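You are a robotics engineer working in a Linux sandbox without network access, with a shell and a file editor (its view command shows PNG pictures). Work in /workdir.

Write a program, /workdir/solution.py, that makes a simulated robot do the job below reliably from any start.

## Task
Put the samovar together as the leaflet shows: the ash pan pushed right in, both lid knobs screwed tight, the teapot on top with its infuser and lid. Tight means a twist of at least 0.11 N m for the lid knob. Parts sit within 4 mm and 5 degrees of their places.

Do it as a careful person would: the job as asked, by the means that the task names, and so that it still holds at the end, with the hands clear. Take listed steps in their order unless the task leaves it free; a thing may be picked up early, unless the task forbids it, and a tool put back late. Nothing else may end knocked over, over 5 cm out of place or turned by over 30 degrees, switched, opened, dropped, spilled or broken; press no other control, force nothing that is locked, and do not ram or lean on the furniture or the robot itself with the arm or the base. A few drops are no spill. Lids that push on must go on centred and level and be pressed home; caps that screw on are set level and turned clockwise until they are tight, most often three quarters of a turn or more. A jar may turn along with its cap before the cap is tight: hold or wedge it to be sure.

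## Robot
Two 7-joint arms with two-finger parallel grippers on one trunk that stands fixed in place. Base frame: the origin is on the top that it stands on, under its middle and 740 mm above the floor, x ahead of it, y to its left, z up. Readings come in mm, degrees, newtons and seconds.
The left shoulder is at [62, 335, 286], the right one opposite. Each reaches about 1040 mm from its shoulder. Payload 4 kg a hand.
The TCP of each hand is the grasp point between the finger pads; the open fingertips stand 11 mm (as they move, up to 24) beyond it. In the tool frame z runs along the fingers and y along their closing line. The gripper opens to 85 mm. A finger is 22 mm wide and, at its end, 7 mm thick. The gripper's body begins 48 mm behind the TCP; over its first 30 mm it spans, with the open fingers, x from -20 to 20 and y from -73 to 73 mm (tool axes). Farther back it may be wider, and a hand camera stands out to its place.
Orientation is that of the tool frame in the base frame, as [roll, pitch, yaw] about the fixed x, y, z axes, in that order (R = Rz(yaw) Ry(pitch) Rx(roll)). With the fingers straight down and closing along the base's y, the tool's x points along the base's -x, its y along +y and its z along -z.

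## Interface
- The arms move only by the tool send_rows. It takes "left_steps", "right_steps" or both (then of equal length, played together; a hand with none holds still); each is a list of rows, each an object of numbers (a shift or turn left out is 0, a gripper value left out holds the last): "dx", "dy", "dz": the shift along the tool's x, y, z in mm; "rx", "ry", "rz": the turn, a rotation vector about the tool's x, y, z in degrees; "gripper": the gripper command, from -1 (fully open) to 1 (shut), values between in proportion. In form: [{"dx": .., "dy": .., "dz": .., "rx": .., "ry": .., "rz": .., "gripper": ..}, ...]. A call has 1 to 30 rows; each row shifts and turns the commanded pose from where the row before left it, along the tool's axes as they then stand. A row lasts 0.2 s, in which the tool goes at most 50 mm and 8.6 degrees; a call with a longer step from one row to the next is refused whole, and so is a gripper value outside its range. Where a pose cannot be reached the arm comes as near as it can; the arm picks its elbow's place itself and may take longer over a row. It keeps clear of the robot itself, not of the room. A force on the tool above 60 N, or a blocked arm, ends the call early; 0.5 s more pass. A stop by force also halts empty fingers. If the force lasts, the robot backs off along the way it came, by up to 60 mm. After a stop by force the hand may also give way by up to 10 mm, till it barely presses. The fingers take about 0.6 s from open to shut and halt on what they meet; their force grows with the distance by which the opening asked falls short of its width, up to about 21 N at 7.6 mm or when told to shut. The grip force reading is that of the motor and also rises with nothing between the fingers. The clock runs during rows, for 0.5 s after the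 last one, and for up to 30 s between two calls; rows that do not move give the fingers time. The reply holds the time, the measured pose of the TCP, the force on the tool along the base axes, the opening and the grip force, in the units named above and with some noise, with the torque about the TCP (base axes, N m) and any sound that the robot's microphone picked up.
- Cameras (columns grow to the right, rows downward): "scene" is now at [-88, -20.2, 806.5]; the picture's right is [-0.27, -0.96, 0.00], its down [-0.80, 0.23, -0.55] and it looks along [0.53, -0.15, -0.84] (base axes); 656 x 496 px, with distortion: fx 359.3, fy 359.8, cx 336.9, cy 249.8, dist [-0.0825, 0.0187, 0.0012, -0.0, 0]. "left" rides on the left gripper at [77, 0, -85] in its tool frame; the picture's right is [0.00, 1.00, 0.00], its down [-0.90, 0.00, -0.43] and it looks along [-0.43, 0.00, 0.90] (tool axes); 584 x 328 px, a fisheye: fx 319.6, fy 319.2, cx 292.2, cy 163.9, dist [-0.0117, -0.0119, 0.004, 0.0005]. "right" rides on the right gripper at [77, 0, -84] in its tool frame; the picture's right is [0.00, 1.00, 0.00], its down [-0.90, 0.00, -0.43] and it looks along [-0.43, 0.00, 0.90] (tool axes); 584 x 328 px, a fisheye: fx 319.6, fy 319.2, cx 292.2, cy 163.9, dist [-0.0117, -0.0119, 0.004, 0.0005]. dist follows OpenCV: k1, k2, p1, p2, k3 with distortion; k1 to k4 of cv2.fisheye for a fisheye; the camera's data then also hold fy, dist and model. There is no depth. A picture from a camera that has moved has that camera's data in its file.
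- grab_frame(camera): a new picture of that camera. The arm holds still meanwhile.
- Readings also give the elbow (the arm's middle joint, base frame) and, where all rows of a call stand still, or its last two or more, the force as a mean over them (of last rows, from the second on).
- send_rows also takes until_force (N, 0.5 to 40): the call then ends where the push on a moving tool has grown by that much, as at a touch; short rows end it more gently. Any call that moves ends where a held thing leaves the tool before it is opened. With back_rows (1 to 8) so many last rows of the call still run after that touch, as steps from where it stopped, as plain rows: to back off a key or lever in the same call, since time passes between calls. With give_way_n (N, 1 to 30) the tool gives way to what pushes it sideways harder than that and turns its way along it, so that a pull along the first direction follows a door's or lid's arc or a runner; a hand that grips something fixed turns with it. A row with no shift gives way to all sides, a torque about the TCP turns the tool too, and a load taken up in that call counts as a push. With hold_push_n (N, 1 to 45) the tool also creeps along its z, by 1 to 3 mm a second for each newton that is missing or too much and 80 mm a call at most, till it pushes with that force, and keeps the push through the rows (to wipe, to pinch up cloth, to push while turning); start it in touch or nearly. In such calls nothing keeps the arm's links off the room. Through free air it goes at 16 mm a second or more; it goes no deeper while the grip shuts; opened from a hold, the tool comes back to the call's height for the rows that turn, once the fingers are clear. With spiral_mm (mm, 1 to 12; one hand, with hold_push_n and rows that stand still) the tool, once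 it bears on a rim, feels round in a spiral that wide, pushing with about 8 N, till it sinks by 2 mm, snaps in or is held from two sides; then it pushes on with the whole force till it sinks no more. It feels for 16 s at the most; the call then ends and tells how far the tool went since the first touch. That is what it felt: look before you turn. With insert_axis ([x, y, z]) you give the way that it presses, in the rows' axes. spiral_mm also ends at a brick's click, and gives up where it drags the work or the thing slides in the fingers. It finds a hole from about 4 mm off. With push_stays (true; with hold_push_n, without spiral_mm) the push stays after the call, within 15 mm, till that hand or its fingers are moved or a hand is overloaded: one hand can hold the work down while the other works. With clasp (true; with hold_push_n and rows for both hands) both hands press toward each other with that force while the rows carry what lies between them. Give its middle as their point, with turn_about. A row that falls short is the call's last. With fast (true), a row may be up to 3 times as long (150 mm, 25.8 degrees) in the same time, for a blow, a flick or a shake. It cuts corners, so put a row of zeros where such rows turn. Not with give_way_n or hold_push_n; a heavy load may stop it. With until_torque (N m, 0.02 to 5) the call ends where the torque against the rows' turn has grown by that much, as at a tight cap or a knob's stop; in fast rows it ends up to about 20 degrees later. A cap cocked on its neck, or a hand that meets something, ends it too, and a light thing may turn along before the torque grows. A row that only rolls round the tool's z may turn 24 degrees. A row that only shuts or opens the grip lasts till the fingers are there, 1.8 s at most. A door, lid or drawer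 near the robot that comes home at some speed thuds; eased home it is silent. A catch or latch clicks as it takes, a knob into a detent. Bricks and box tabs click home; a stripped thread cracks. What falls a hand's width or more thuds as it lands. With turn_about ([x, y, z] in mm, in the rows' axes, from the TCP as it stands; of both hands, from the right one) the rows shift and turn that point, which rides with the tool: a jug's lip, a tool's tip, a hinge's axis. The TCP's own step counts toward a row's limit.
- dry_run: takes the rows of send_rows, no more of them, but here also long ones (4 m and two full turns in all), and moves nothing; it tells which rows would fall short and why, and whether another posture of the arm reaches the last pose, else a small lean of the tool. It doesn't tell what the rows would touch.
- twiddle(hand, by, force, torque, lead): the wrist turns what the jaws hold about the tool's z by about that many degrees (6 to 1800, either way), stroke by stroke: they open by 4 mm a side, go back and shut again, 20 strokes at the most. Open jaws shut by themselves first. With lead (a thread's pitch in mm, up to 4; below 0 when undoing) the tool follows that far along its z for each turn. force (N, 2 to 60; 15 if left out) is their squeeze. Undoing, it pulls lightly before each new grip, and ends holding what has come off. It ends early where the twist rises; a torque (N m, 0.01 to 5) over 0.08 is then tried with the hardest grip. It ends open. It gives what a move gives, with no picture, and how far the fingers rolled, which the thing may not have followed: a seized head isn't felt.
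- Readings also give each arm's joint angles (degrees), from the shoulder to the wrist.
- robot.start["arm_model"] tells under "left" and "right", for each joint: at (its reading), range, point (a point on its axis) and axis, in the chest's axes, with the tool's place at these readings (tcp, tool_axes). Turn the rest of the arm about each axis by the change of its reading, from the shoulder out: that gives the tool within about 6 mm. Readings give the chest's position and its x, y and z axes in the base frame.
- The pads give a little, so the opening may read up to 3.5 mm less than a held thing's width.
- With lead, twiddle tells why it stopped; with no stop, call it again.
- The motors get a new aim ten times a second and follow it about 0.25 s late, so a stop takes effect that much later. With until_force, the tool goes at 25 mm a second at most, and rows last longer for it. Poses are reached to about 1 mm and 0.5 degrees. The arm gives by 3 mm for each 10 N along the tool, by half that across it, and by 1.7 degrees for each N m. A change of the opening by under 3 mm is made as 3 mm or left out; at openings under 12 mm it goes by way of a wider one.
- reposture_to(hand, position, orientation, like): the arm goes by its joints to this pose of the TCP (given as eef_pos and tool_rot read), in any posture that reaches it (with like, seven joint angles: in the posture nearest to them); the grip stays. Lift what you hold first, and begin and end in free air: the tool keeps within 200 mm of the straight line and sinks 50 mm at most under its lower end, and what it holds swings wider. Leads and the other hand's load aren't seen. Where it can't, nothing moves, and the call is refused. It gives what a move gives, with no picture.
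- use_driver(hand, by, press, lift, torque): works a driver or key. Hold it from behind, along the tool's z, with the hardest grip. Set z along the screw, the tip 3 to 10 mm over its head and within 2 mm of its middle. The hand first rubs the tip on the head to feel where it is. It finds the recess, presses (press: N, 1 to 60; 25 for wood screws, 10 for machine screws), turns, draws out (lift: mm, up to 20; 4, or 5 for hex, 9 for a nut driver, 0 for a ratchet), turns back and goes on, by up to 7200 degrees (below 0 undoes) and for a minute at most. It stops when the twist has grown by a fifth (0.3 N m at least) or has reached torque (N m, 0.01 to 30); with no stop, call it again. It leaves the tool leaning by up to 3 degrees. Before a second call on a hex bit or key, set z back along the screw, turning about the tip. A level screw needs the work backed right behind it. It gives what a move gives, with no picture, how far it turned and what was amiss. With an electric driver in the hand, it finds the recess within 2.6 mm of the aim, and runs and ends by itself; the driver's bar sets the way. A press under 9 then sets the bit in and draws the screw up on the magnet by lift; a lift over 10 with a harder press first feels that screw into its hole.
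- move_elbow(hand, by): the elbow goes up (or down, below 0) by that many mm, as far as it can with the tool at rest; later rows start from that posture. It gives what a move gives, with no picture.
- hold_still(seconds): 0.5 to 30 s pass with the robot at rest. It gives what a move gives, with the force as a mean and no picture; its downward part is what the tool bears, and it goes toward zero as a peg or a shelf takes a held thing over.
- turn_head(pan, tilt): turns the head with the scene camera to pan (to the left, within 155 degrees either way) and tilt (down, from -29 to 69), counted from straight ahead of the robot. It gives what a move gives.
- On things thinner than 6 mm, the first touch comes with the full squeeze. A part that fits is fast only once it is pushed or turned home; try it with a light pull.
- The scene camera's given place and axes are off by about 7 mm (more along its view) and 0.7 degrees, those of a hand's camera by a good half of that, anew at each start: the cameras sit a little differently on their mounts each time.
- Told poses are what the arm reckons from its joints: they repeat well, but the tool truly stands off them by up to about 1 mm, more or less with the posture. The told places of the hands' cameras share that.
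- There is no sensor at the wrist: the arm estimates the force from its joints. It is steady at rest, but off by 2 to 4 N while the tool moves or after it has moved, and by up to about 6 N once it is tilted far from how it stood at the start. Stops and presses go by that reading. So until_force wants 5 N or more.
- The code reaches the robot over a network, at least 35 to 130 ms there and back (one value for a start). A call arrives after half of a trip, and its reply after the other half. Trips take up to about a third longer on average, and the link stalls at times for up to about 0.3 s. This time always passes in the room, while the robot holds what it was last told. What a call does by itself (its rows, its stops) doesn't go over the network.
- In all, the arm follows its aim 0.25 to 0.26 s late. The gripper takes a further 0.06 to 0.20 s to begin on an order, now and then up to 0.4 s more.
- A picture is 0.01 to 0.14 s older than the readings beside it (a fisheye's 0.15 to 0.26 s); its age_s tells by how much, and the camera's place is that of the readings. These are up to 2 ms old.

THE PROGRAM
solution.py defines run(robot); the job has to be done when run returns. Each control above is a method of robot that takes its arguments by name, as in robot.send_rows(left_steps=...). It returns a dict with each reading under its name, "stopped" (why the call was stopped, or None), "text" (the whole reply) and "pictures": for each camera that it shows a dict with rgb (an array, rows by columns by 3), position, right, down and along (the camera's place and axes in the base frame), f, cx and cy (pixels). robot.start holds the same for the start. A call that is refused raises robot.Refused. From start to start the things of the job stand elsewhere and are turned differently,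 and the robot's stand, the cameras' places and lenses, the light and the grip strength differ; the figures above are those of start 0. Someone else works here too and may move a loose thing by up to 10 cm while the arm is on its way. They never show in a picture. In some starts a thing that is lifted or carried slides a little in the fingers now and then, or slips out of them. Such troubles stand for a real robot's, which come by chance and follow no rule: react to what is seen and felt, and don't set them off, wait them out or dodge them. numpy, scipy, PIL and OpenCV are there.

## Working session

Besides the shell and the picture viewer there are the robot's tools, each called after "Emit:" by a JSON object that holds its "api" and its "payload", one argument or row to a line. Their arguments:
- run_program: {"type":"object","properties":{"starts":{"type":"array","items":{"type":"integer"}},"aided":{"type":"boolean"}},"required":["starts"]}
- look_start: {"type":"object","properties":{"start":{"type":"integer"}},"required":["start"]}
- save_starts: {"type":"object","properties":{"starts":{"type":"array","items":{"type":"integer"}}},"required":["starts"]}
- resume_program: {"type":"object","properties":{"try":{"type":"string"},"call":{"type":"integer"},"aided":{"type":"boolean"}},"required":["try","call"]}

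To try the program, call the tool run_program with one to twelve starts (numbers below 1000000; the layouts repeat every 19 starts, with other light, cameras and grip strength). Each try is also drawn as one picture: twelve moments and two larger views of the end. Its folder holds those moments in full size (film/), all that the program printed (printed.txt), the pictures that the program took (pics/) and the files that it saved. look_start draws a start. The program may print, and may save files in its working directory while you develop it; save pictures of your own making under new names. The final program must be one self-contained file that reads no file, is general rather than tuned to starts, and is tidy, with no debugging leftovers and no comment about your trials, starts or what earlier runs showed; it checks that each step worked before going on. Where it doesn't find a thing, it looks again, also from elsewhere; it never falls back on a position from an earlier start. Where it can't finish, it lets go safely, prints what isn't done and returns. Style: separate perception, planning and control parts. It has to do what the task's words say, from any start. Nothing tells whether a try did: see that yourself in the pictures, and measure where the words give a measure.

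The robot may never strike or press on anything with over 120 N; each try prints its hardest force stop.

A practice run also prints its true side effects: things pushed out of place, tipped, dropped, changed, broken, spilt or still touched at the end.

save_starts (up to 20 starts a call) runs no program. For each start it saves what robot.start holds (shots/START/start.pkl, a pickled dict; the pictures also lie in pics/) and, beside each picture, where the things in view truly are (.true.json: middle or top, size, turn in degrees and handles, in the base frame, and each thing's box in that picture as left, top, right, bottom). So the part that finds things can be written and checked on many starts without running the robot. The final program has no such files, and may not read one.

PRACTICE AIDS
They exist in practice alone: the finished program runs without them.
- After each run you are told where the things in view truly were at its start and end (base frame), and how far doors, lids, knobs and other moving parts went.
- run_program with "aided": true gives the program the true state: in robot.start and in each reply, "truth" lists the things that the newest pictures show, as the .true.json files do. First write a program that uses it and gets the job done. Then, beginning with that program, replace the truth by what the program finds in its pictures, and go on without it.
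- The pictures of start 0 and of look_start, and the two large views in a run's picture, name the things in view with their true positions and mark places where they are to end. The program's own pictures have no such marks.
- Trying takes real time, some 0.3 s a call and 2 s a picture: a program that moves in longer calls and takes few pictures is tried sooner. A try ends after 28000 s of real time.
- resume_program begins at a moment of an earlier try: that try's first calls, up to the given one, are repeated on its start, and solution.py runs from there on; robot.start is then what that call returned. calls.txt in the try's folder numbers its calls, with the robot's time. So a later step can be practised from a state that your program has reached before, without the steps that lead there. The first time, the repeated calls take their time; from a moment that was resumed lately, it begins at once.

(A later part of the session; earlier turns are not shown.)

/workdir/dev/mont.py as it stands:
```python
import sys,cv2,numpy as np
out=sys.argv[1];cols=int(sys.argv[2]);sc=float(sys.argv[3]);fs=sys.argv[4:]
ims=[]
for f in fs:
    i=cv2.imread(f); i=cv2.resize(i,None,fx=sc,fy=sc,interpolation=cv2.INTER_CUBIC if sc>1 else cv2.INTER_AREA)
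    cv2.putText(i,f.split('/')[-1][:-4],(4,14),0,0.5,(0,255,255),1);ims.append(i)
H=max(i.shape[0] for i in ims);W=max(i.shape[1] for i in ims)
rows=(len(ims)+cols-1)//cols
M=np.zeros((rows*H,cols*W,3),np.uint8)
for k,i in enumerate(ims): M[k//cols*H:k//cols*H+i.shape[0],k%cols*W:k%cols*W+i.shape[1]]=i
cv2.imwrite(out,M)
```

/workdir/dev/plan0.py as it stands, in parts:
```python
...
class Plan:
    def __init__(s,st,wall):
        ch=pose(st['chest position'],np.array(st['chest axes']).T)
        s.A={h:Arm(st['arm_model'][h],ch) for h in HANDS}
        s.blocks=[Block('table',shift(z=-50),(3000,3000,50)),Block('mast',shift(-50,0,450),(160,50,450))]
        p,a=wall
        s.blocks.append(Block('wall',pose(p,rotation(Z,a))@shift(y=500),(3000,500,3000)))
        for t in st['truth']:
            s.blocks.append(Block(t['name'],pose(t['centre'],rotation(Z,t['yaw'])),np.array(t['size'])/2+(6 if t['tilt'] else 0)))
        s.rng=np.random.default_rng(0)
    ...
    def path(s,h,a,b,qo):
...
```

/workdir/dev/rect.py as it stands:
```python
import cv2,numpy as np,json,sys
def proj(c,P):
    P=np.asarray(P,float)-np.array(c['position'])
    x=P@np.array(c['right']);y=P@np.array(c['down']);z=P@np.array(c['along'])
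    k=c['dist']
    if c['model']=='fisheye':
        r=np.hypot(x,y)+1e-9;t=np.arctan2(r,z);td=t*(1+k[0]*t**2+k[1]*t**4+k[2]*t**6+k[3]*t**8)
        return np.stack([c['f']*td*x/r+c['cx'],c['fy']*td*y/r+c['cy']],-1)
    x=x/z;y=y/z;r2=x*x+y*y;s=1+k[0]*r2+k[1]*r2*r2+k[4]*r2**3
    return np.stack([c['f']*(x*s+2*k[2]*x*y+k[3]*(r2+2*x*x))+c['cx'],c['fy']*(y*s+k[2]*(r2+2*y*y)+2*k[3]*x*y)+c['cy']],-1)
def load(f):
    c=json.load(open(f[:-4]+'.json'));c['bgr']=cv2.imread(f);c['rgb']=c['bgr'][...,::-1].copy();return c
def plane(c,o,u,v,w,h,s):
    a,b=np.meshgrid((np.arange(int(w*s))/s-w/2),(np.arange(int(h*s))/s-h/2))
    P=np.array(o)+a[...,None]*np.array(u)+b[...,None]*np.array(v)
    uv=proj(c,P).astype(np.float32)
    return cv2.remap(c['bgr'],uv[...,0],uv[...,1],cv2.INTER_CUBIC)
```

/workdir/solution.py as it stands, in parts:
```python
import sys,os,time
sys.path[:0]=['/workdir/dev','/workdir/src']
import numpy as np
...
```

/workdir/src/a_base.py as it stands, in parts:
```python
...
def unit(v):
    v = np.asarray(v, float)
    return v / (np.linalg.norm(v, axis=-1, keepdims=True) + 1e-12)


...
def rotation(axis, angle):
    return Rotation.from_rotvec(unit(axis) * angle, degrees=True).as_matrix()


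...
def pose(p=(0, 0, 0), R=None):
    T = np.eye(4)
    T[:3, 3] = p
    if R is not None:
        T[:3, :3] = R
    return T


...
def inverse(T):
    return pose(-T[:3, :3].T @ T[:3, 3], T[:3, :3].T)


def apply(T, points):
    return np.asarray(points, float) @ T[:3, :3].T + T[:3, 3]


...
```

View /workdir/pics/a.png

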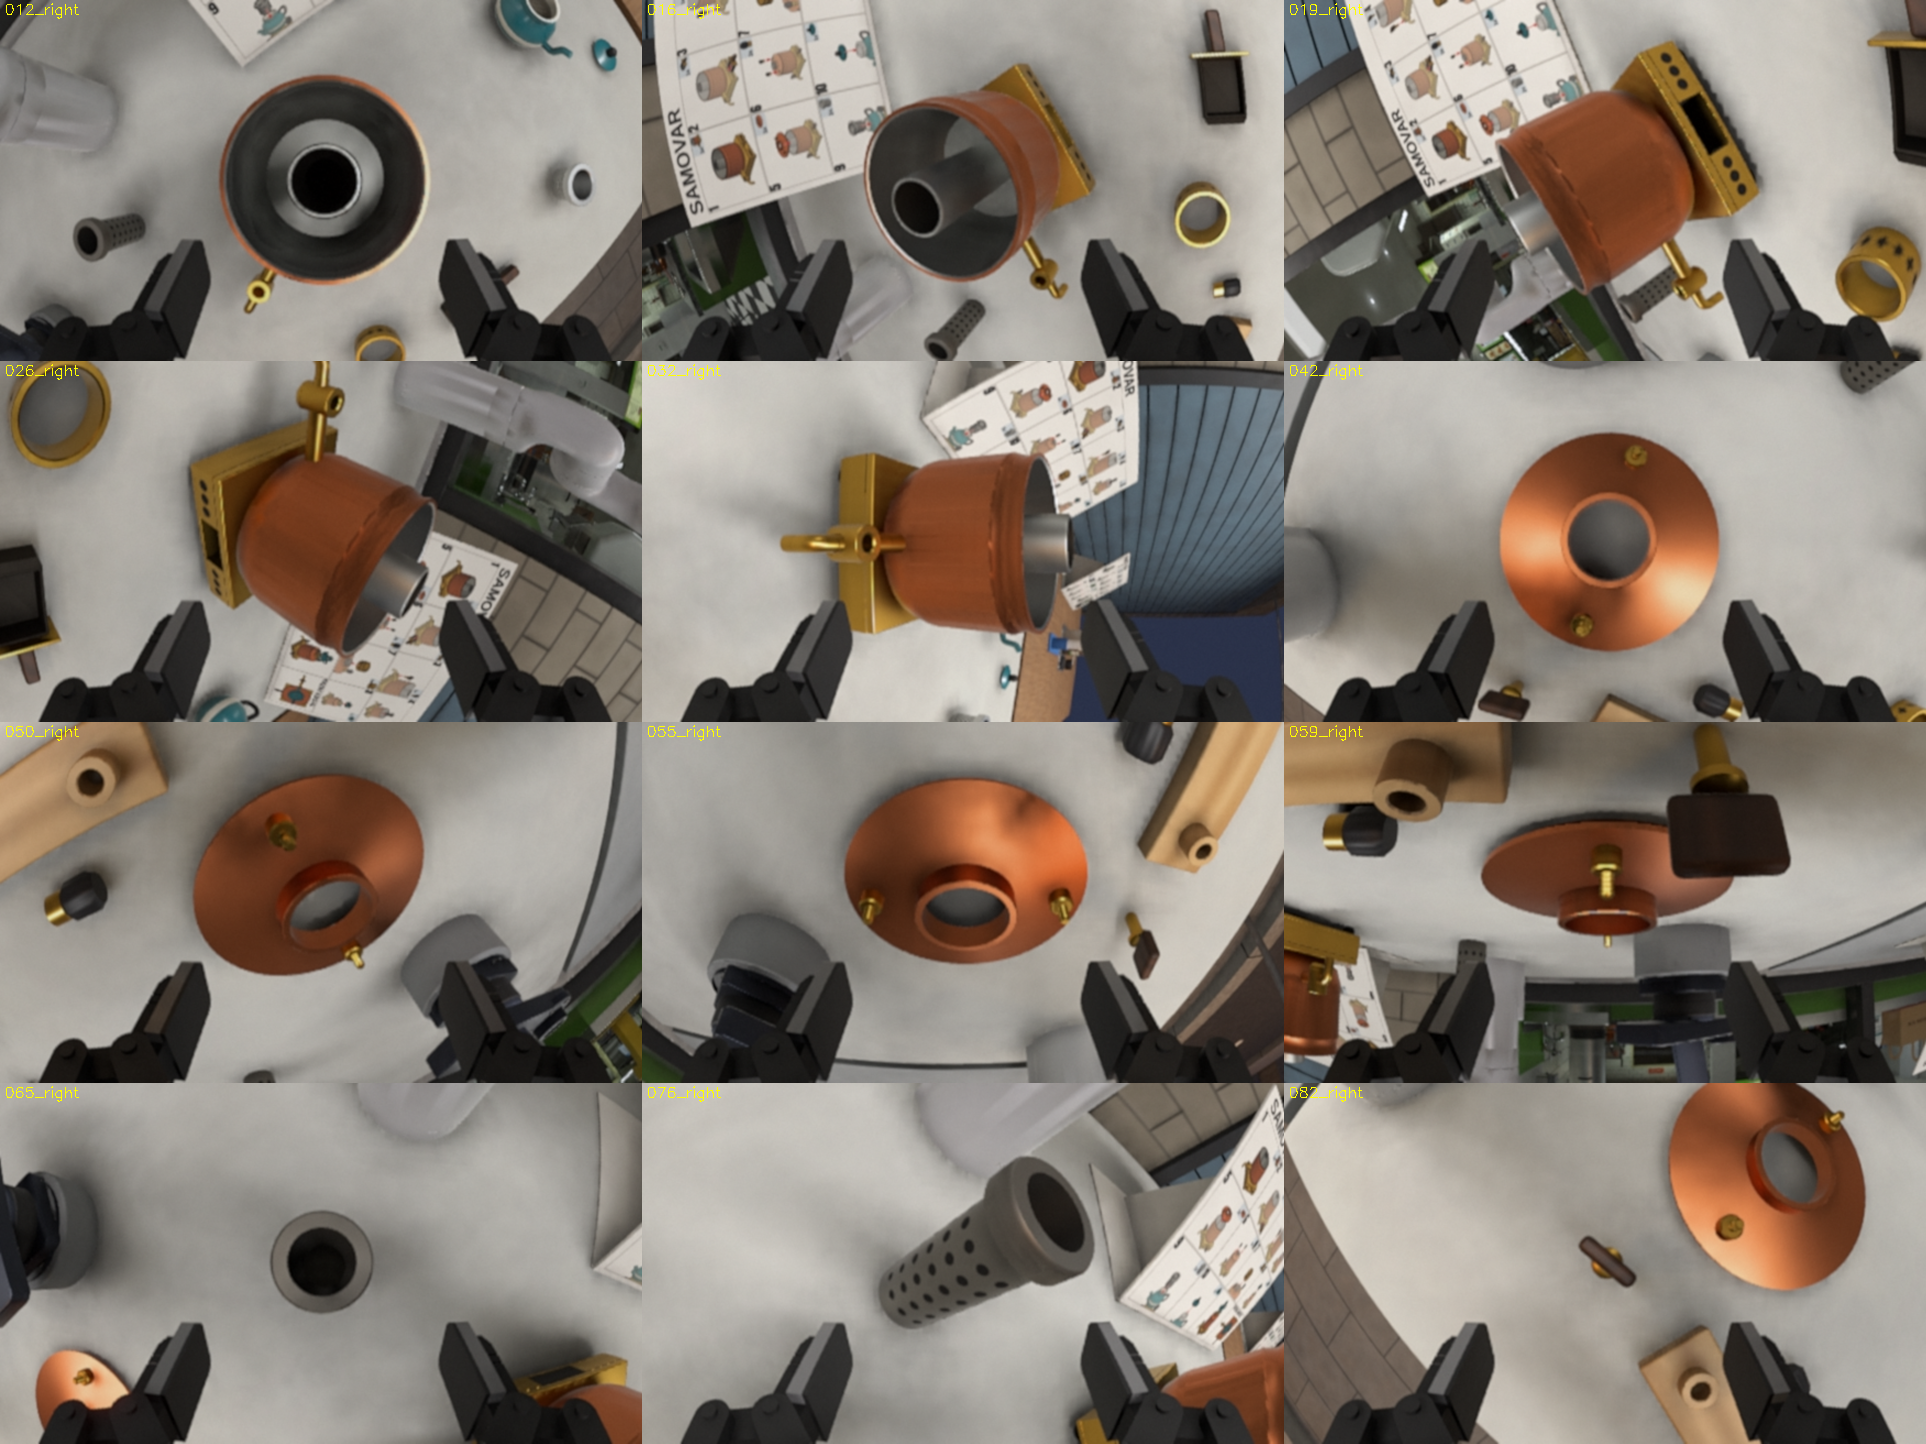

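View /workdir/pics/b.png

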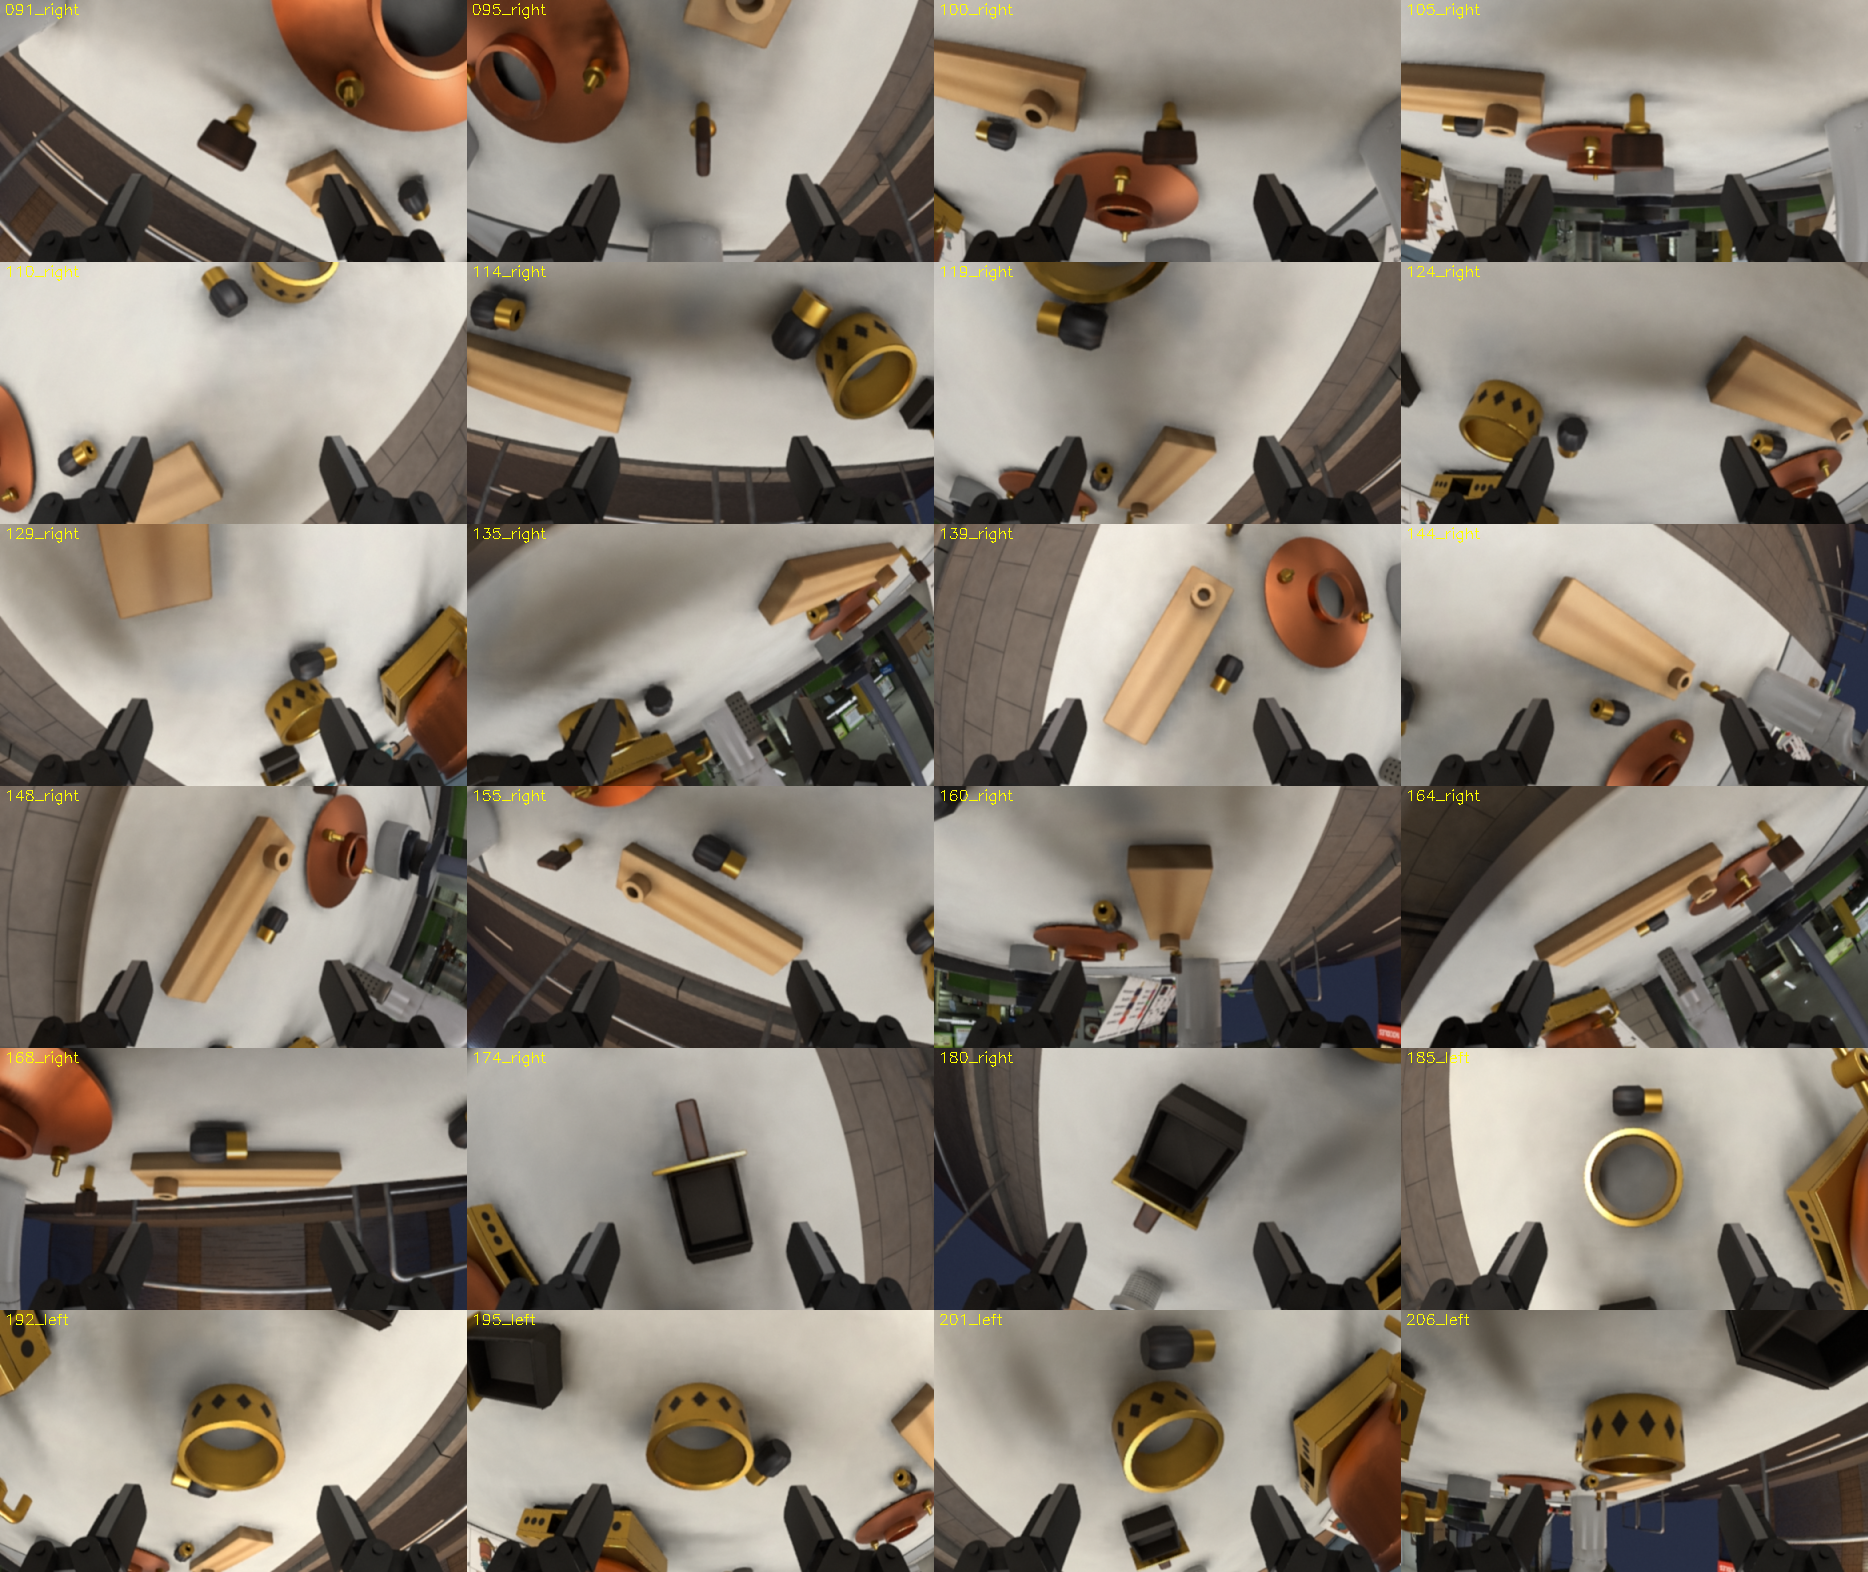

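View /workdir/pics/c.png

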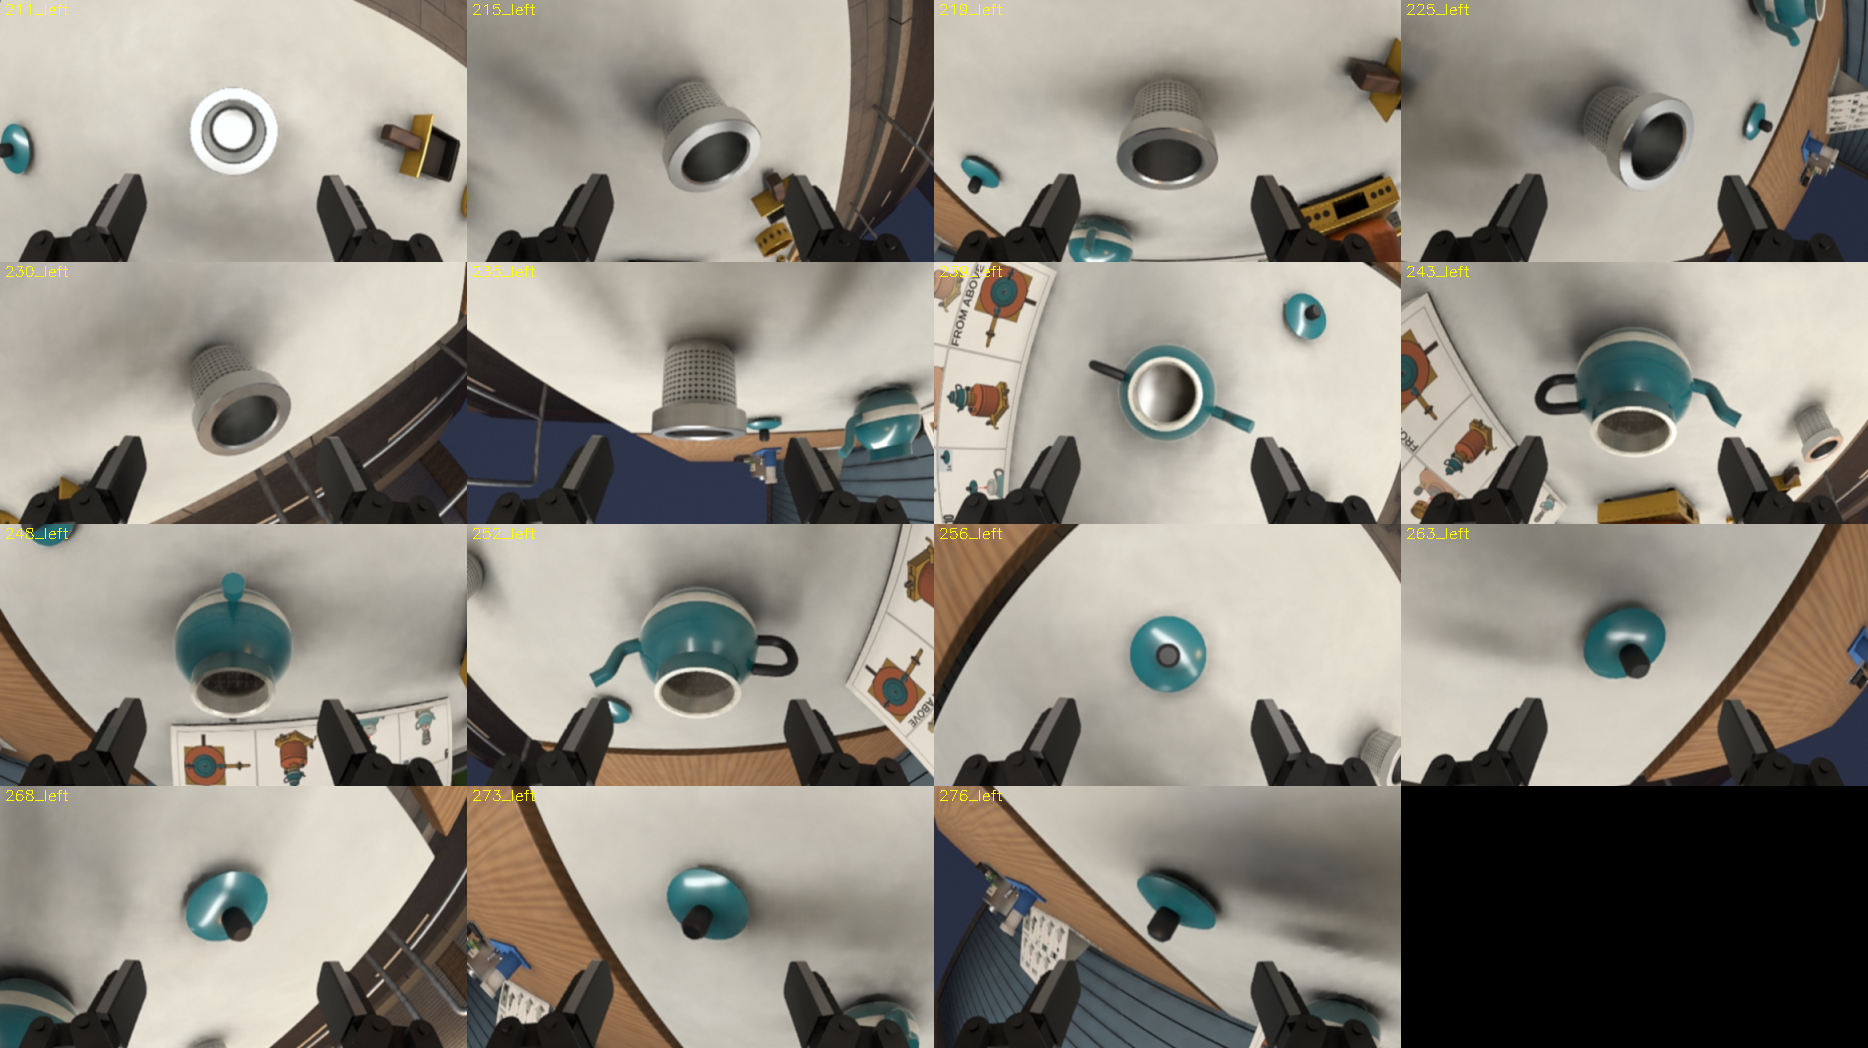

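```bash
cd /workdir
cat > src/b_shape.py <<'EOF'
from a_base import *  # DEV

# ======================================================================================
# Models
# ======================================================================================

TABLE, COPPER, BRASS, WOOD, TEAL, BLACK, BROWN, IRON, STEEL, CREAM, HOLLOW, ANY = range(12)


class Shape:
    """Turned and boxy pieces that rays can be cast at and whose edges can be listed."""

    def __init__(self):
        self.cones, self.discs, self.rings, self.boxes, self.lines = [], [], [], [], []

    def lathe(self, profile, origin=(0, 0, 0), axis=Z):
        """Adds a turned piece. Each profile point (r, h, material) gives the material up to the next one."""
        line = [*origin, *unit(axis)]
        for (r0, h0, material), (r1, h1, _) in zip(profile, profile[1:]):
            if abs(h1 - h0) < 1e-6:
                self.discs.append([*line, h0, min(r0, r1), max(r0, r1), material])
            else:
                self.cones.append([*line, h0, h1, r0, r1, material])
        self.rings += [[*line, h, r] for r, h in dict.fromkeys(point[:2] for point in profile) if r > 0]
        return self

    def tube(self, points, radii, material):
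        for a, b, r0, r1 in zip(points, points[1:], radii, radii[1:]):
            d = np.subtract(b, a)
            n = np.linalg.norm(d)
            self.lathe([(0, 0, material), (r0, 0, material), (r1, n, material), (0, n, material)], a, d)
        return self

    def box(self, low, high, material, T=np.eye(4)):
        T, half = T @ pose(np.add(low, high) / 2), np.abs(np.subtract(high, low)) / 2
        self.boxes.append([*T[:3, 3], *T[:3, :3].ravel(), *half, material])
        corners = list(itertools.product((-1, 1), repeat=3))
        self.lines += [apply(T, half * [a, b]) for a, b in itertools.combinations(corners, 2) if np.dot(a, b) == 1]
        return self

    def done(self):
        self.cones, self.discs = np.reshape(self.cones, (-1, 11)), np.reshape(self.discs, (-1, 10))
        self.rings, self.boxes = np.reshape(self.rings, (-1, 8)), np.reshape(self.boxes, (-1, 16))
        self.lines = np.reshape(self.lines, (-1, 2, 3))
        self.hull = np.vstack([self.ring_points(8.0)[0], self.lines.reshape(-1, 3)])
        self.centre = (self.hull.min(0) + self.hull.max(0)) / 2
        self.radius = np.linalg.norm(self.hull - self.centre, axis=1).max()
        return self

    def ring_points(self, spacing):
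        counts = np.maximum(8, 2 * np.pi * self.rings[:, 7] / spacing).astype(int)
        ring = np.repeat(self.rings, counts, axis=0)
        a = 2 * np.pi * fractions(counts)[:, None]
        u = unit(np.cross(ring[:, 3:6], [0.13, 0.98, 0.17]))
        v = np.cross(ring[:, 3:6], u)
        centres = ring[:, :3] + ring[:, 3:6] * ring[:, 6:7]
        return centres + ring[:, 7:] * (np.cos(a) * u + np.sin(a) * v), np.cos(a) * v - np.sin(a) * u

    def edges(self, eye, spacing):
        """Points and directions of all that may show as an edge from the eye."""
        o, a, h0, h1, r0, r1 = self.cones[:, :3], self.cones[:, 3:6], *self.cones[:, 6:10].T
        h = np.sum((eye - o) * a, 1)
        out = eye - o - a * h[:, None]
        cos = (r0 + (r1 - r0) * (h - h0) / (h1 - h0)) / (np.linalg.norm(out, axis=1) + 1e-9)
        lines, seen = [self.lines], np.abs(cos) < 1
        for side in (1, -1):
            w = unit(out) * cos[:, None] + side * np.cross(a, unit(out)) * np.sqrt(np.maximum(0, 1 - cos ** 2))[:, None]
            ends = [o + a * height[:, None] + w * r[:, None] for height, r in ((h0, r0), (h1, r1))]
            lines.append(np.stack(ends, 1)[seen])
        lines = np.vstack(lines)
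        counts = np.round(np.linalg.norm(lines[:, 1] - lines[:, 0], axis=1) / spacing).astype(int)
        line = np.repeat(lines, counts, axis=0)
        way = line[:, 1] - line[:, 0]
        points, tangents = self.ring_points(spacing)
        return np.vstack([points, line[:, 0] + way * fractions(counts)[:, None]]), np.vstack([tangents, unit(way)])

    def cast(self, eye, rays):
        """Distance, material and normal of the first surface that each ray meets."""
        depth, material, normal = np.full(len(rays), np.inf), np.full(len(rays), ANY), np.zeros((len(rays), 3))
        ahead = self.centre - eye
        near = np.flatnonzero(ahead @ ahead - np.maximum(0, rays @ ahead) ** 2 < (self.radius + 1) ** 2)
        with np.errstate(divide="ignore", invalid="ignore"):
            for pieces, meet in ((self.cones, self.meet_cones), (self.discs, self.meet_discs),
                                 (self.boxes, self.meet_boxes)):
                if len(pieces) and len(near):
                    t, index, n = meet(eye, rays[near])
                    first = t < depth[near]
                    at = near[first]
                    depth[at], material[at], normal[at] = t[first], pieces[index[first], -1], n[first]
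        return depth, material, normal * -np.sign(np.sum(normal * rays, 1))[:, None]

    def meet_cones(self, eye, rays):
        o, a, h0, h1, r0, r1 = eye - self.cones[:, :3], self.cones[:, 3:6], *self.cones[:, 6:10].T
        slope, h, rate = (r1 - r0) / (h1 - h0), np.sum(o * a, 1), rays @ a.T
        r = r0 + slope * (h - h0)
        A, B = 1 - rate ** 2 * (1 + slope ** 2), rays @ o.T - rate * (h + r * slope)
        root = np.sqrt(B ** 2 - A * (np.sum(o * o, 1) - h ** 2 - r ** 2))
        both = np.stack([(-B - root) / A, (-B + root) / A])
        height = h + both * rate
        t, index = first_hit(np.where((both > 0) & ((height - h0) * (height - h1) <= 0), both, np.inf).min(0))
        hit, a = o[index] + rays * t[:, None], a[index]
        return t, index, unit(unit(hit - a * np.sum(hit * a, 1)[:, None]) - a * slope[index, None])

    def meet_discs(self, eye, rays):
        o, a, h0, r0, r1 = eye - self.discs[:, :3], self.discs[:, 3:6], *self.discs[:, 6:9].T
        t = (h0 - np.sum(o * a, 1)) / (rays @ a.T)
        square = np.sum(o * o, 1) + 2 * t * (rays @ o.T) + t ** 2 - h0 ** 2
        t, index = first_hit(np.where((t > 0) & (square >= r0 ** 2) & (square <= r1 ** 2), t, np.inf))
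        return t, index, a[index]

    def meet_boxes(self, eye, rays):
        R, half = self.boxes[:, 3:12].reshape(-1, 3, 3), self.boxes[:, 12:15]
        o = np.einsum("bi,bij->bj", eye - self.boxes[:, :3], R)
        d = (rays @ R.transpose(1, 0, 2).reshape(3, -1)).reshape(len(rays), -1, 3) + 1e-12
        enter, leave = (-np.sign(d) * half - o) / d, (np.sign(d) * half - o) / d
        t = enter.max(2)
        t, index = first_hit(np.where((t > 0) & (t < leave.min(2)), t, np.inf))
        return t, index, R[index, :, enter[np.arange(len(rays)), index].argmax(1)]


def fractions(counts):
    """For runs of these lengths, how far along its run each element lies."""
    return (np.arange(counts.sum()) - np.repeat(np.cumsum(counts) - counts, counts) + 0.5) / np.repeat(counts, counts)


def first_hit(t):
    return t.min(1), t.argmin(1)
EOF
cat > dev/params.py <<'EOF'
from b_shape import *
# parametric shapes for measuring: name -> (defaults, builder)
def boiler(p):
    s=Shape();b=p['b']
    s.box((-b,-b,p['zb0']),(-p['sw'],b,p['zb1']),BRASS)
    s.box((p['sw'],-b,p['zb0']),(b,b,p['zb1']),BRASS)
    s.box((-b,-b,p['s1']),(b,b,p['zb1']),BRASS).box((-b,-b,p['zb0']),(b,b,p['s0']),BRASS)
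    s.box((-p['sw'],-b+.2,p['s0']),(p['sw'],b-1,p['s1']),HOLLOW).box((-b,b-1,p['zb0']),(b,b,p['zb1']),BRASS)
    s.lathe([(p['r0'],p['zb1'],COPPER),(p['r1'],p['z1'],COPPER),(p['r2'],p['z2'],COPPER),(p['r2'],p['z3'],COPPER),(p['r4'],p['z4'],COPPER),(p['r5'],p['zt'],COPPER),(p['r6'],p['zt'],IRON),(p['r6'],70,IRON),(p['r7'],p['z7'],STEEL),(p['rc'],p['z7'],STEEL),(p['rc'],180,STEEL),(p['rci'],180,HOLLOW),(p['rci'],60,HOLLOW),(0,60,HOLLOW)])
    zt=p['ztap'];xs=-p['xs']
    s.tube([(-65,0,zt),(xs,0,zt)],[p['rp'],p['rp']],BRASS)
    s.lathe([(0,p['zs0'],BRASS),(p['rs'],p['zs0'],BRASS),(p['rs'],p['zs1'],BRASS),(p['rsi'],p['zs1'],HOLLOW),(p['rsi'],zt+7.5,HOLLOW),(0,zt+7.5,HOLLOW)],(xs,0,0))
    s.tube([(xs,0,zt),(-p['x1'],0,p['zz1']),(-p['x2'],0,p['zz2']),(-p['x3'],0,p['zz3'])],[p['rq']]*4,BRASS)
    return s.done()
def lid(p):
    s=Shape().lathe([(p['rk'],0,COPPER),(p['rk'],p['z0'],COPPER),(p['R'],p['z0'],COPPER),(p['R'],p['z1'],COPPER),(p['rc'],p['z2'],COPPER),(p['rc'],p['z3'],COPPER),(p['ri'],p['z3'],COPPER),(p['ri'],p['z4'],COPPER),(p['rk']-2,p['z0'],COPPER),(p['rk']-2,0,COPPER),(p['rk'],0,COPPER)])
    for x in (-p['xs'],p['xs']):
        s.lathe([(p['rb'],8,BRASS),(p['rb'],p['zb'],BRASS),(p['rs'],p['zb'],BRASS),(p['rs'],p['zs'],BRASS),(0,p['zs'],BRASS)],(x,0,0))
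    return s.done()
def insert(p):
    return Shape().lathe([(0,0,IRON),(p['r0'],0,IRON),(p['r'],p['z0'],IRON),(p['r'],p['z1'],IRON),(p['R'],p['z1'],IRON),(p['R'],p['z2'],IRON),(p['R2'],p['H'],IRON),(p['ri'],p['H'],HOLLOW),(p['ri'],5,HOLLOW),(0,5,HOLLOW)]).done()
def ring(p):
    return Shape().lathe([(p['ri0'],0,BRASS),(p['R'],0,BRASS),(p['R'],p['H'],BRASS),(p['ri'],p['H'],BRASS),(p['ri0'],0,BRASS)]).done()
def infuser(p):
    return Shape().lathe([(0,0,STEEL),(p['r0'],0,STEEL),(p['r'],p['z0'],STEEL),(p['r'],p['z1'],STEEL),(p['R'],p['z1'],STEEL),(p['R'],p['H'],STEEL),(p['ri'],p['H'],IRON),(p['ri'],4,STEEL),(0,4,STEEL)]).done()
def potlid(p):
    return Shape().lathe([(0,0,TEAL),(p['r0'],0,TEAL),(p['r0'],p['z0'],TEAL),(p['R'],p['z0'],TEAL),(p['R'],p['z1'],TEAL),(p['r2'],p['z2'],TEAL),(p['rk'],p['z3'],BLACK),(p['rk'],p['z4'],BLACK),(p['rt'],p['H'],BLACK),(0,p['H'],BLACK)]).done()
def teapot(p):
    s=Shape().lathe([(0,0,TEAL),(p['rf'],0,TEAL),(p['rf'],p['zf'],TEAL),(p['r0'],p['zf'],TEAL),(p['r1'],p['z1'],CREAM),(p['r2'],p['z2'],TEAL),(p['r3'],p['z3'],TEAL),(p['r4'],p['z4'],TEAL),(p['r5'],p['z5'],TEAL),(p['rn'],p['z6'],TEAL),(p['rn'],p['H'],CREAM),(p['ri'],p['H'],ANY),(p['ri'],10,ANY),(0,10,ANY)])
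    s.tube([(-p['sx%d'%i],0,p['sz%d'%i]) for i in range(4)],[p['sr0'],p['sr0'],p['sr'],p['sr']],TEAL)
    s.tube([(p['hx%d'%i],0,p['hz%d'%i]) for i in range(6)],[p['hr']]*6,BLACK)
    return s.done()
def knob(p):
    return Shape().lathe([(0,8,HOLLOW),(p['ri'],8,HOLLOW),(p['ri'],0,BRASS),(p['rb'],0,BRASS),(p['rb'],p['z0'],BLACK),(p['r0'],p['z0'],BLACK),(p['R'],p['z1'],BLACK),(p['R'],p['z2'],BLACK),(p['rt'],p['H'],BLACK),(0,p['H'],BLACK)]).done()
def handle(p):
    s=Shape().lathe([(0,0,BRASS),(p['r0'],0,BRASS),(p['r'],p['z0'],BRASS),(p['r'],p['z1'],BRASS),(p['R'],p['z1'],BRASS),(p['R'],p['z2'],BRASS),(0,p['z2'],BRASS)])
    return s.box((-p['t'],-p['w'],p['z3']),(p['t'],p['w'],p['H']),BROWN).done()
def pan(p):
    s=Shape();w,t,L,H=p['w'],p['t'],p['L'],p['H'];z0=p['z0']
    s.box((-w,0,z0),(w,L,z0+2),BLACK).box((-w,0,z0),(-w+t,L,H),BLACK).box((w-t,0,z0),(w,L,H),BLACK).box((-w,L-t,z0),(w,L,H),BLACK)
    s.box((-p['pw'],-p['pt'],p['pz0']),(p['pw'],0,p['pH']),BRASS).box((-p['hw'],-p['hl'],p['h0']),(p['hw'],-p['pt'],p['h1']),BROWN)
    return s.done()
def block(p):
    return Shape().box((-80,-22,0),(80,22,p['H']),WOOD).lathe([(p['R'],p['H'],WOOD),(p['R'],30,WOOD),(p['ri'],30,BROWN),(p['ri'],17,BROWN),(0,17,BROWN)],(-p['x'],0,0)).done()
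P={
'boiler':dict(b=68,zb0=6,zb1=42,sw=24,s0=11,s1=35,r0=56,r1=67,z1=54,r2=71,z2=70,z3=142,r4=72,z4=146,r5=70,zt=158,r6=67,r7=52,z7=48,rc=22.5,rci=19,ztap=66,xs=123,rp=7,zs0=54,rs=12,zs1=78,rsi=5,x1=143,zz1=66,x2=151,zz2=60,x3=152,zz3=44,rq=5),
'lid':dict(rk=65,z0=6,R=72,z1=8,rc=29,z2=19,z3=32,ri=24,z4=16,xs=52,rb=7,zb=20,rs=3,zs=31),
'insert':dict(r0=15,r=17,z0=4,z1=88,R=22.5,z2=99,R2=21,H=102,ri=15),
'ring':dict(ri0=24,R=29,H=32,ri=24),
'infuser':dict(r0=17,r=20,z0=4,z1=41,R=26,H=51,ri=18),
'potlid':dict(r0=17,z0=6,R=26,z1=8,r2=16,z2=12,rk=7,z3=13,z4=28,rt=5,H=31),
'teapot':dict(rf=22,zf=6,r0=29,r1=38,z1=18,r2=40,z2=26,r3=39.5,z3=36,r4=36,z4=48,r5=31,z5=56,rn=26,z6=61,H=72,ri=21.5,sx0=36,sz0=28,sx1=54,sz1=32,sx2=64,sz2=52,sx3=74,sz3=60,sr0=6,sr=5,hx0=28,hz0=58,hx1=50,hz1=62,hx2=62,hz2=57,hx3=64,hz3=44,hx4=54,hz4=34,hx5=38,hz5=30,hr=4),
'knob':dict(ri=3.5,rb=8,z0=11,r0=9,R=11,z1=15,z2=28,rt=7,H=33),
'handle':dict(r0=3,r=4,z0=1.5,z1=22,R=8,z2=26,t=3.5,w=15,z3=27,H=47),
'pan':dict(w=22,t=2,L=64,H=23,z0=1,pw=29,pt=3,pz0=0,pH=28,hw=6,hl=41,h0=8,h1=22),
'block':dict(H=16,R=9,ri=5,x=62),
}
B=dict(boiler=boiler,lid=lid,insert=insert,ring=ring,infuser=infuser,potlid=potlid,teapot=teapot,knob=knob,handle=handle,pan=pan,block=block)
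NAMES={'samovar boiler':'boiler','ash pan':'pan','tap handle':'handle','charcoal insert':'insert','boiler lid':'lid','teapot ring':'ring','enamel teapot':'teapot','tea infuser':'infuser','teapot lid':'potlid','lid knob':'knob','small parts block':'block','samovar leaflet':'leaflet'}
EOF
cat > dev/measure.py <<'EOF'
import sys;sys.path[:0]=['/workdir/src','/workdir/dev']
from params import *
import rect,json,glob,pickle
class V:
    def __init__(s,f):
        s.c=c=rect.load(f);s.name=f.split('/')[-1][:-4];s.cam=f.split('/')[-3]+s.name[3:]
        s.T0=pose(c['position'],Rotation.from_matrix(np.array([c['right'],c['down'],c['along']]).T).as_matrix());s.T=s.T0
        s.img=cv2.GaussianBlur(c['rgb'].astype(np.float32),(0,0),0.6)
        s.mask=np.ones(s.img.shape[:2],np.uint8)
        if c['model']=='fisheye':
            for poly in ([(168,210),(196,212),(196,262),(165,328),(25,328),(55,280),(125,275)],[(392,212),(428,212),(470,280),(535,280),(560,328),(425,328),(392,262)]):
                cv2.fillPoly(s.mask,[np.array(poly)],0)
        s.mask=cv2.erode(s.mask,np.ones((7,7),np.uint8),borderValue=0)
    def proj(s,P):
        c=dict(s.c,position=s.T[:3,3],right=s.T[:3,0],down=s.T[:3,1],along=s.T[:3,2]);return rect.proj(c,P)
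def outline(v,shape,T,others=(),sp=3.0):
    eye=v.T[:3,3];e=apply(inverse(T),eye)
    mm=np.linalg.norm(e-shape.centre)/v.c['f']
    P,t=shape.edges(e,sp*mm)
    W=apply(T,P);uv=v.proj(W);H,Wd=v.mask.shape
    ok=(uv[:,0]>0)&(uv[:,0]<Wd-1)&(uv[:,1]>0)&(uv[:,1]<H-1)
    ok[ok]=v.mask[uv[ok,1].astype(int),uv[ok,0].astype(int)]>0
    P,t=P[ok],t[ok];d=np.linalg.norm(P-e,axis=1);ray=unit(P-e);side=unit(np.cross(ray,t))
    a=shape.cast(e,unit(ray+side*3e-4));b=shape.cast(e,unit(ray-side*3e-4))
    near=np.minimum(a[0],b[0])
    with np.errstate(invalid='ignore'):
        jump=~(np.abs(a[0]-b[0])<3)
    ok=(near>d-1.5)&(near<d+3)&(jump|(a[1]!=b[1])|(np.sum(a[2]*b[2],1)<0.7))&(np.abs(np.sum(ray*t,1))<.95)
    for sh,To in others:
        I=inverse(To)@T
        ok&=sh.cast(apply(I,e),ray@I[:3,:3].T)[0]>d-1
    W=apply(T,P[ok]);uv=v.proj(W);tt=unit(v.proj(W+0.1*t[ok]@T[:3,:3].T)-uv)
    return P[ok],t[ok],W,uv,np.c_[tt[:,1],-tt[:,0]],((a[1]!=b[1])|jump)[ok]
def search(v,uv,n,R):
    s=np.arange(-R-1,R+1.01,0.5);Q=(uv[:,None]+n[:,None]*s[None,:,None]).astype(np.float32)
    tt=np.c_[-n[:,1],n[:,0]].astype(np.float32)[:,None]
    pr=sum(cv2.remap(v.img,(Q+k*tt)[...,0],(Q+k*tt)[...,1],cv2.INTER_LINEAR,borderMode=cv2.BORDER_REPLICATE) for k in (-1,0,1))/3
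    g=np.linalg.norm(pr[:,2:]-pr[:,:-2],axis=2);s=s[1:-1]
    pk=(g[:,1:-1]>=g[:,:-2])&(g[:,1:-1]>g[:,2:])&(g[:,1:-1]>8)
    sc=pk*np.sqrt(g[:,1:-1])*np.exp(-.5*(s[1:-1]/(R*.6))**2)
    i=sc.argmax(1)+1;k=np.arange(len(g));a,b,c=g[k,i-1],g[k,i],g[k,i+1]
    return s[i]+0.25*(a-c)/np.minimum(a-2*b+c,-1e-6),np.where(sc.max(1)>0,b,0)
def truth_pose(t,shape):
    R=rotation(Z,t['yaw'])@rotation(Y,t['tilt'])
    return pose(np.array(t['centre'])-R@shape.centre,R)
def draw(v,things,k,sc=3,size=None):
    name,sh,T=things[k]
    P,t,W,uv,n,st=outline(v,sh,T,[(s,To) for j,(nm,s,To) in enumerate(things) if j!=k],2.0)
    c=v.proj(apply(T,sh.centre));h=np.abs(v.proj(apply(T,sh.hull))-c).max()*1.1
    S=size or 480;sc=S/2/h
    M=np.array([[sc,0,S/2-sc*c[0]],[0,sc,S/2-sc*c[1]]])
    im=cv2.warpAffine((255*(v.c['bgr']/255.)**.7).astype(np.uint8),M,(S,S),flags=cv2.INTER_CUBIC)
    for p,s_ in zip(uv@M[:,:2].T+M[:,2],st): cv2.circle(im,(int(p[0]*16),int(p[1]*16)),14,(0,255,0) if s_ else (255,0,255),-1,cv2.LINE_AA,4)
    cv2.putText(im,v.name+' '+name,(3,14),0,.5,(0,255,255),1)
    return im
def sheet(ims,cols,out):
    ims=ims+[ims[0]*0]*(-len(ims)%cols)
    cv2.imwrite(out,np.vstack([np.hstack(ims[i:i+cols]) for i in range(0,len(ims),cols)]))
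EOF
python3 - <<'EOF'
import sys;sys.path[:0]=['/workdir/src','/workdir/dev']
from measure import *
vs={f.split('/')[-1][:3]:V(f) for f in sorted(glob.glob('runs/006_start17/pics/*.png'))[3:]}
tr=json.load(open('shots/17/pics/000_scene.true.json'))['things']
th=[]
for t in tr:
    n=NAMES[t['name']]
    if n=='leaflet':continue
    if t['centre'][:2]==[423,-8]: t['centre'][:2]=[415,60];t['yaw']=32
    sh=B[n](P[n]);th.append((n,sh,truth_pose(t,sh)))
ix={n:i for i,(n,_,_) in enumerate(th)}
L=[('012','boiler'),('019','boiler'),('026','boiler'),('032','boiler'),('059','lid'),('055','lid'),('076','insert'),('105','handle'),('174','pan'),('180','pan'),('243','teapot'),('235','infuser'),('276','potlid'),('185','knob'),('139','block'),('206','ring')]
sheet([draw(vs[a],th,ix[b]) for a,b in L],4,'pics/a.png')
EOF
```

```text
(no output)
```

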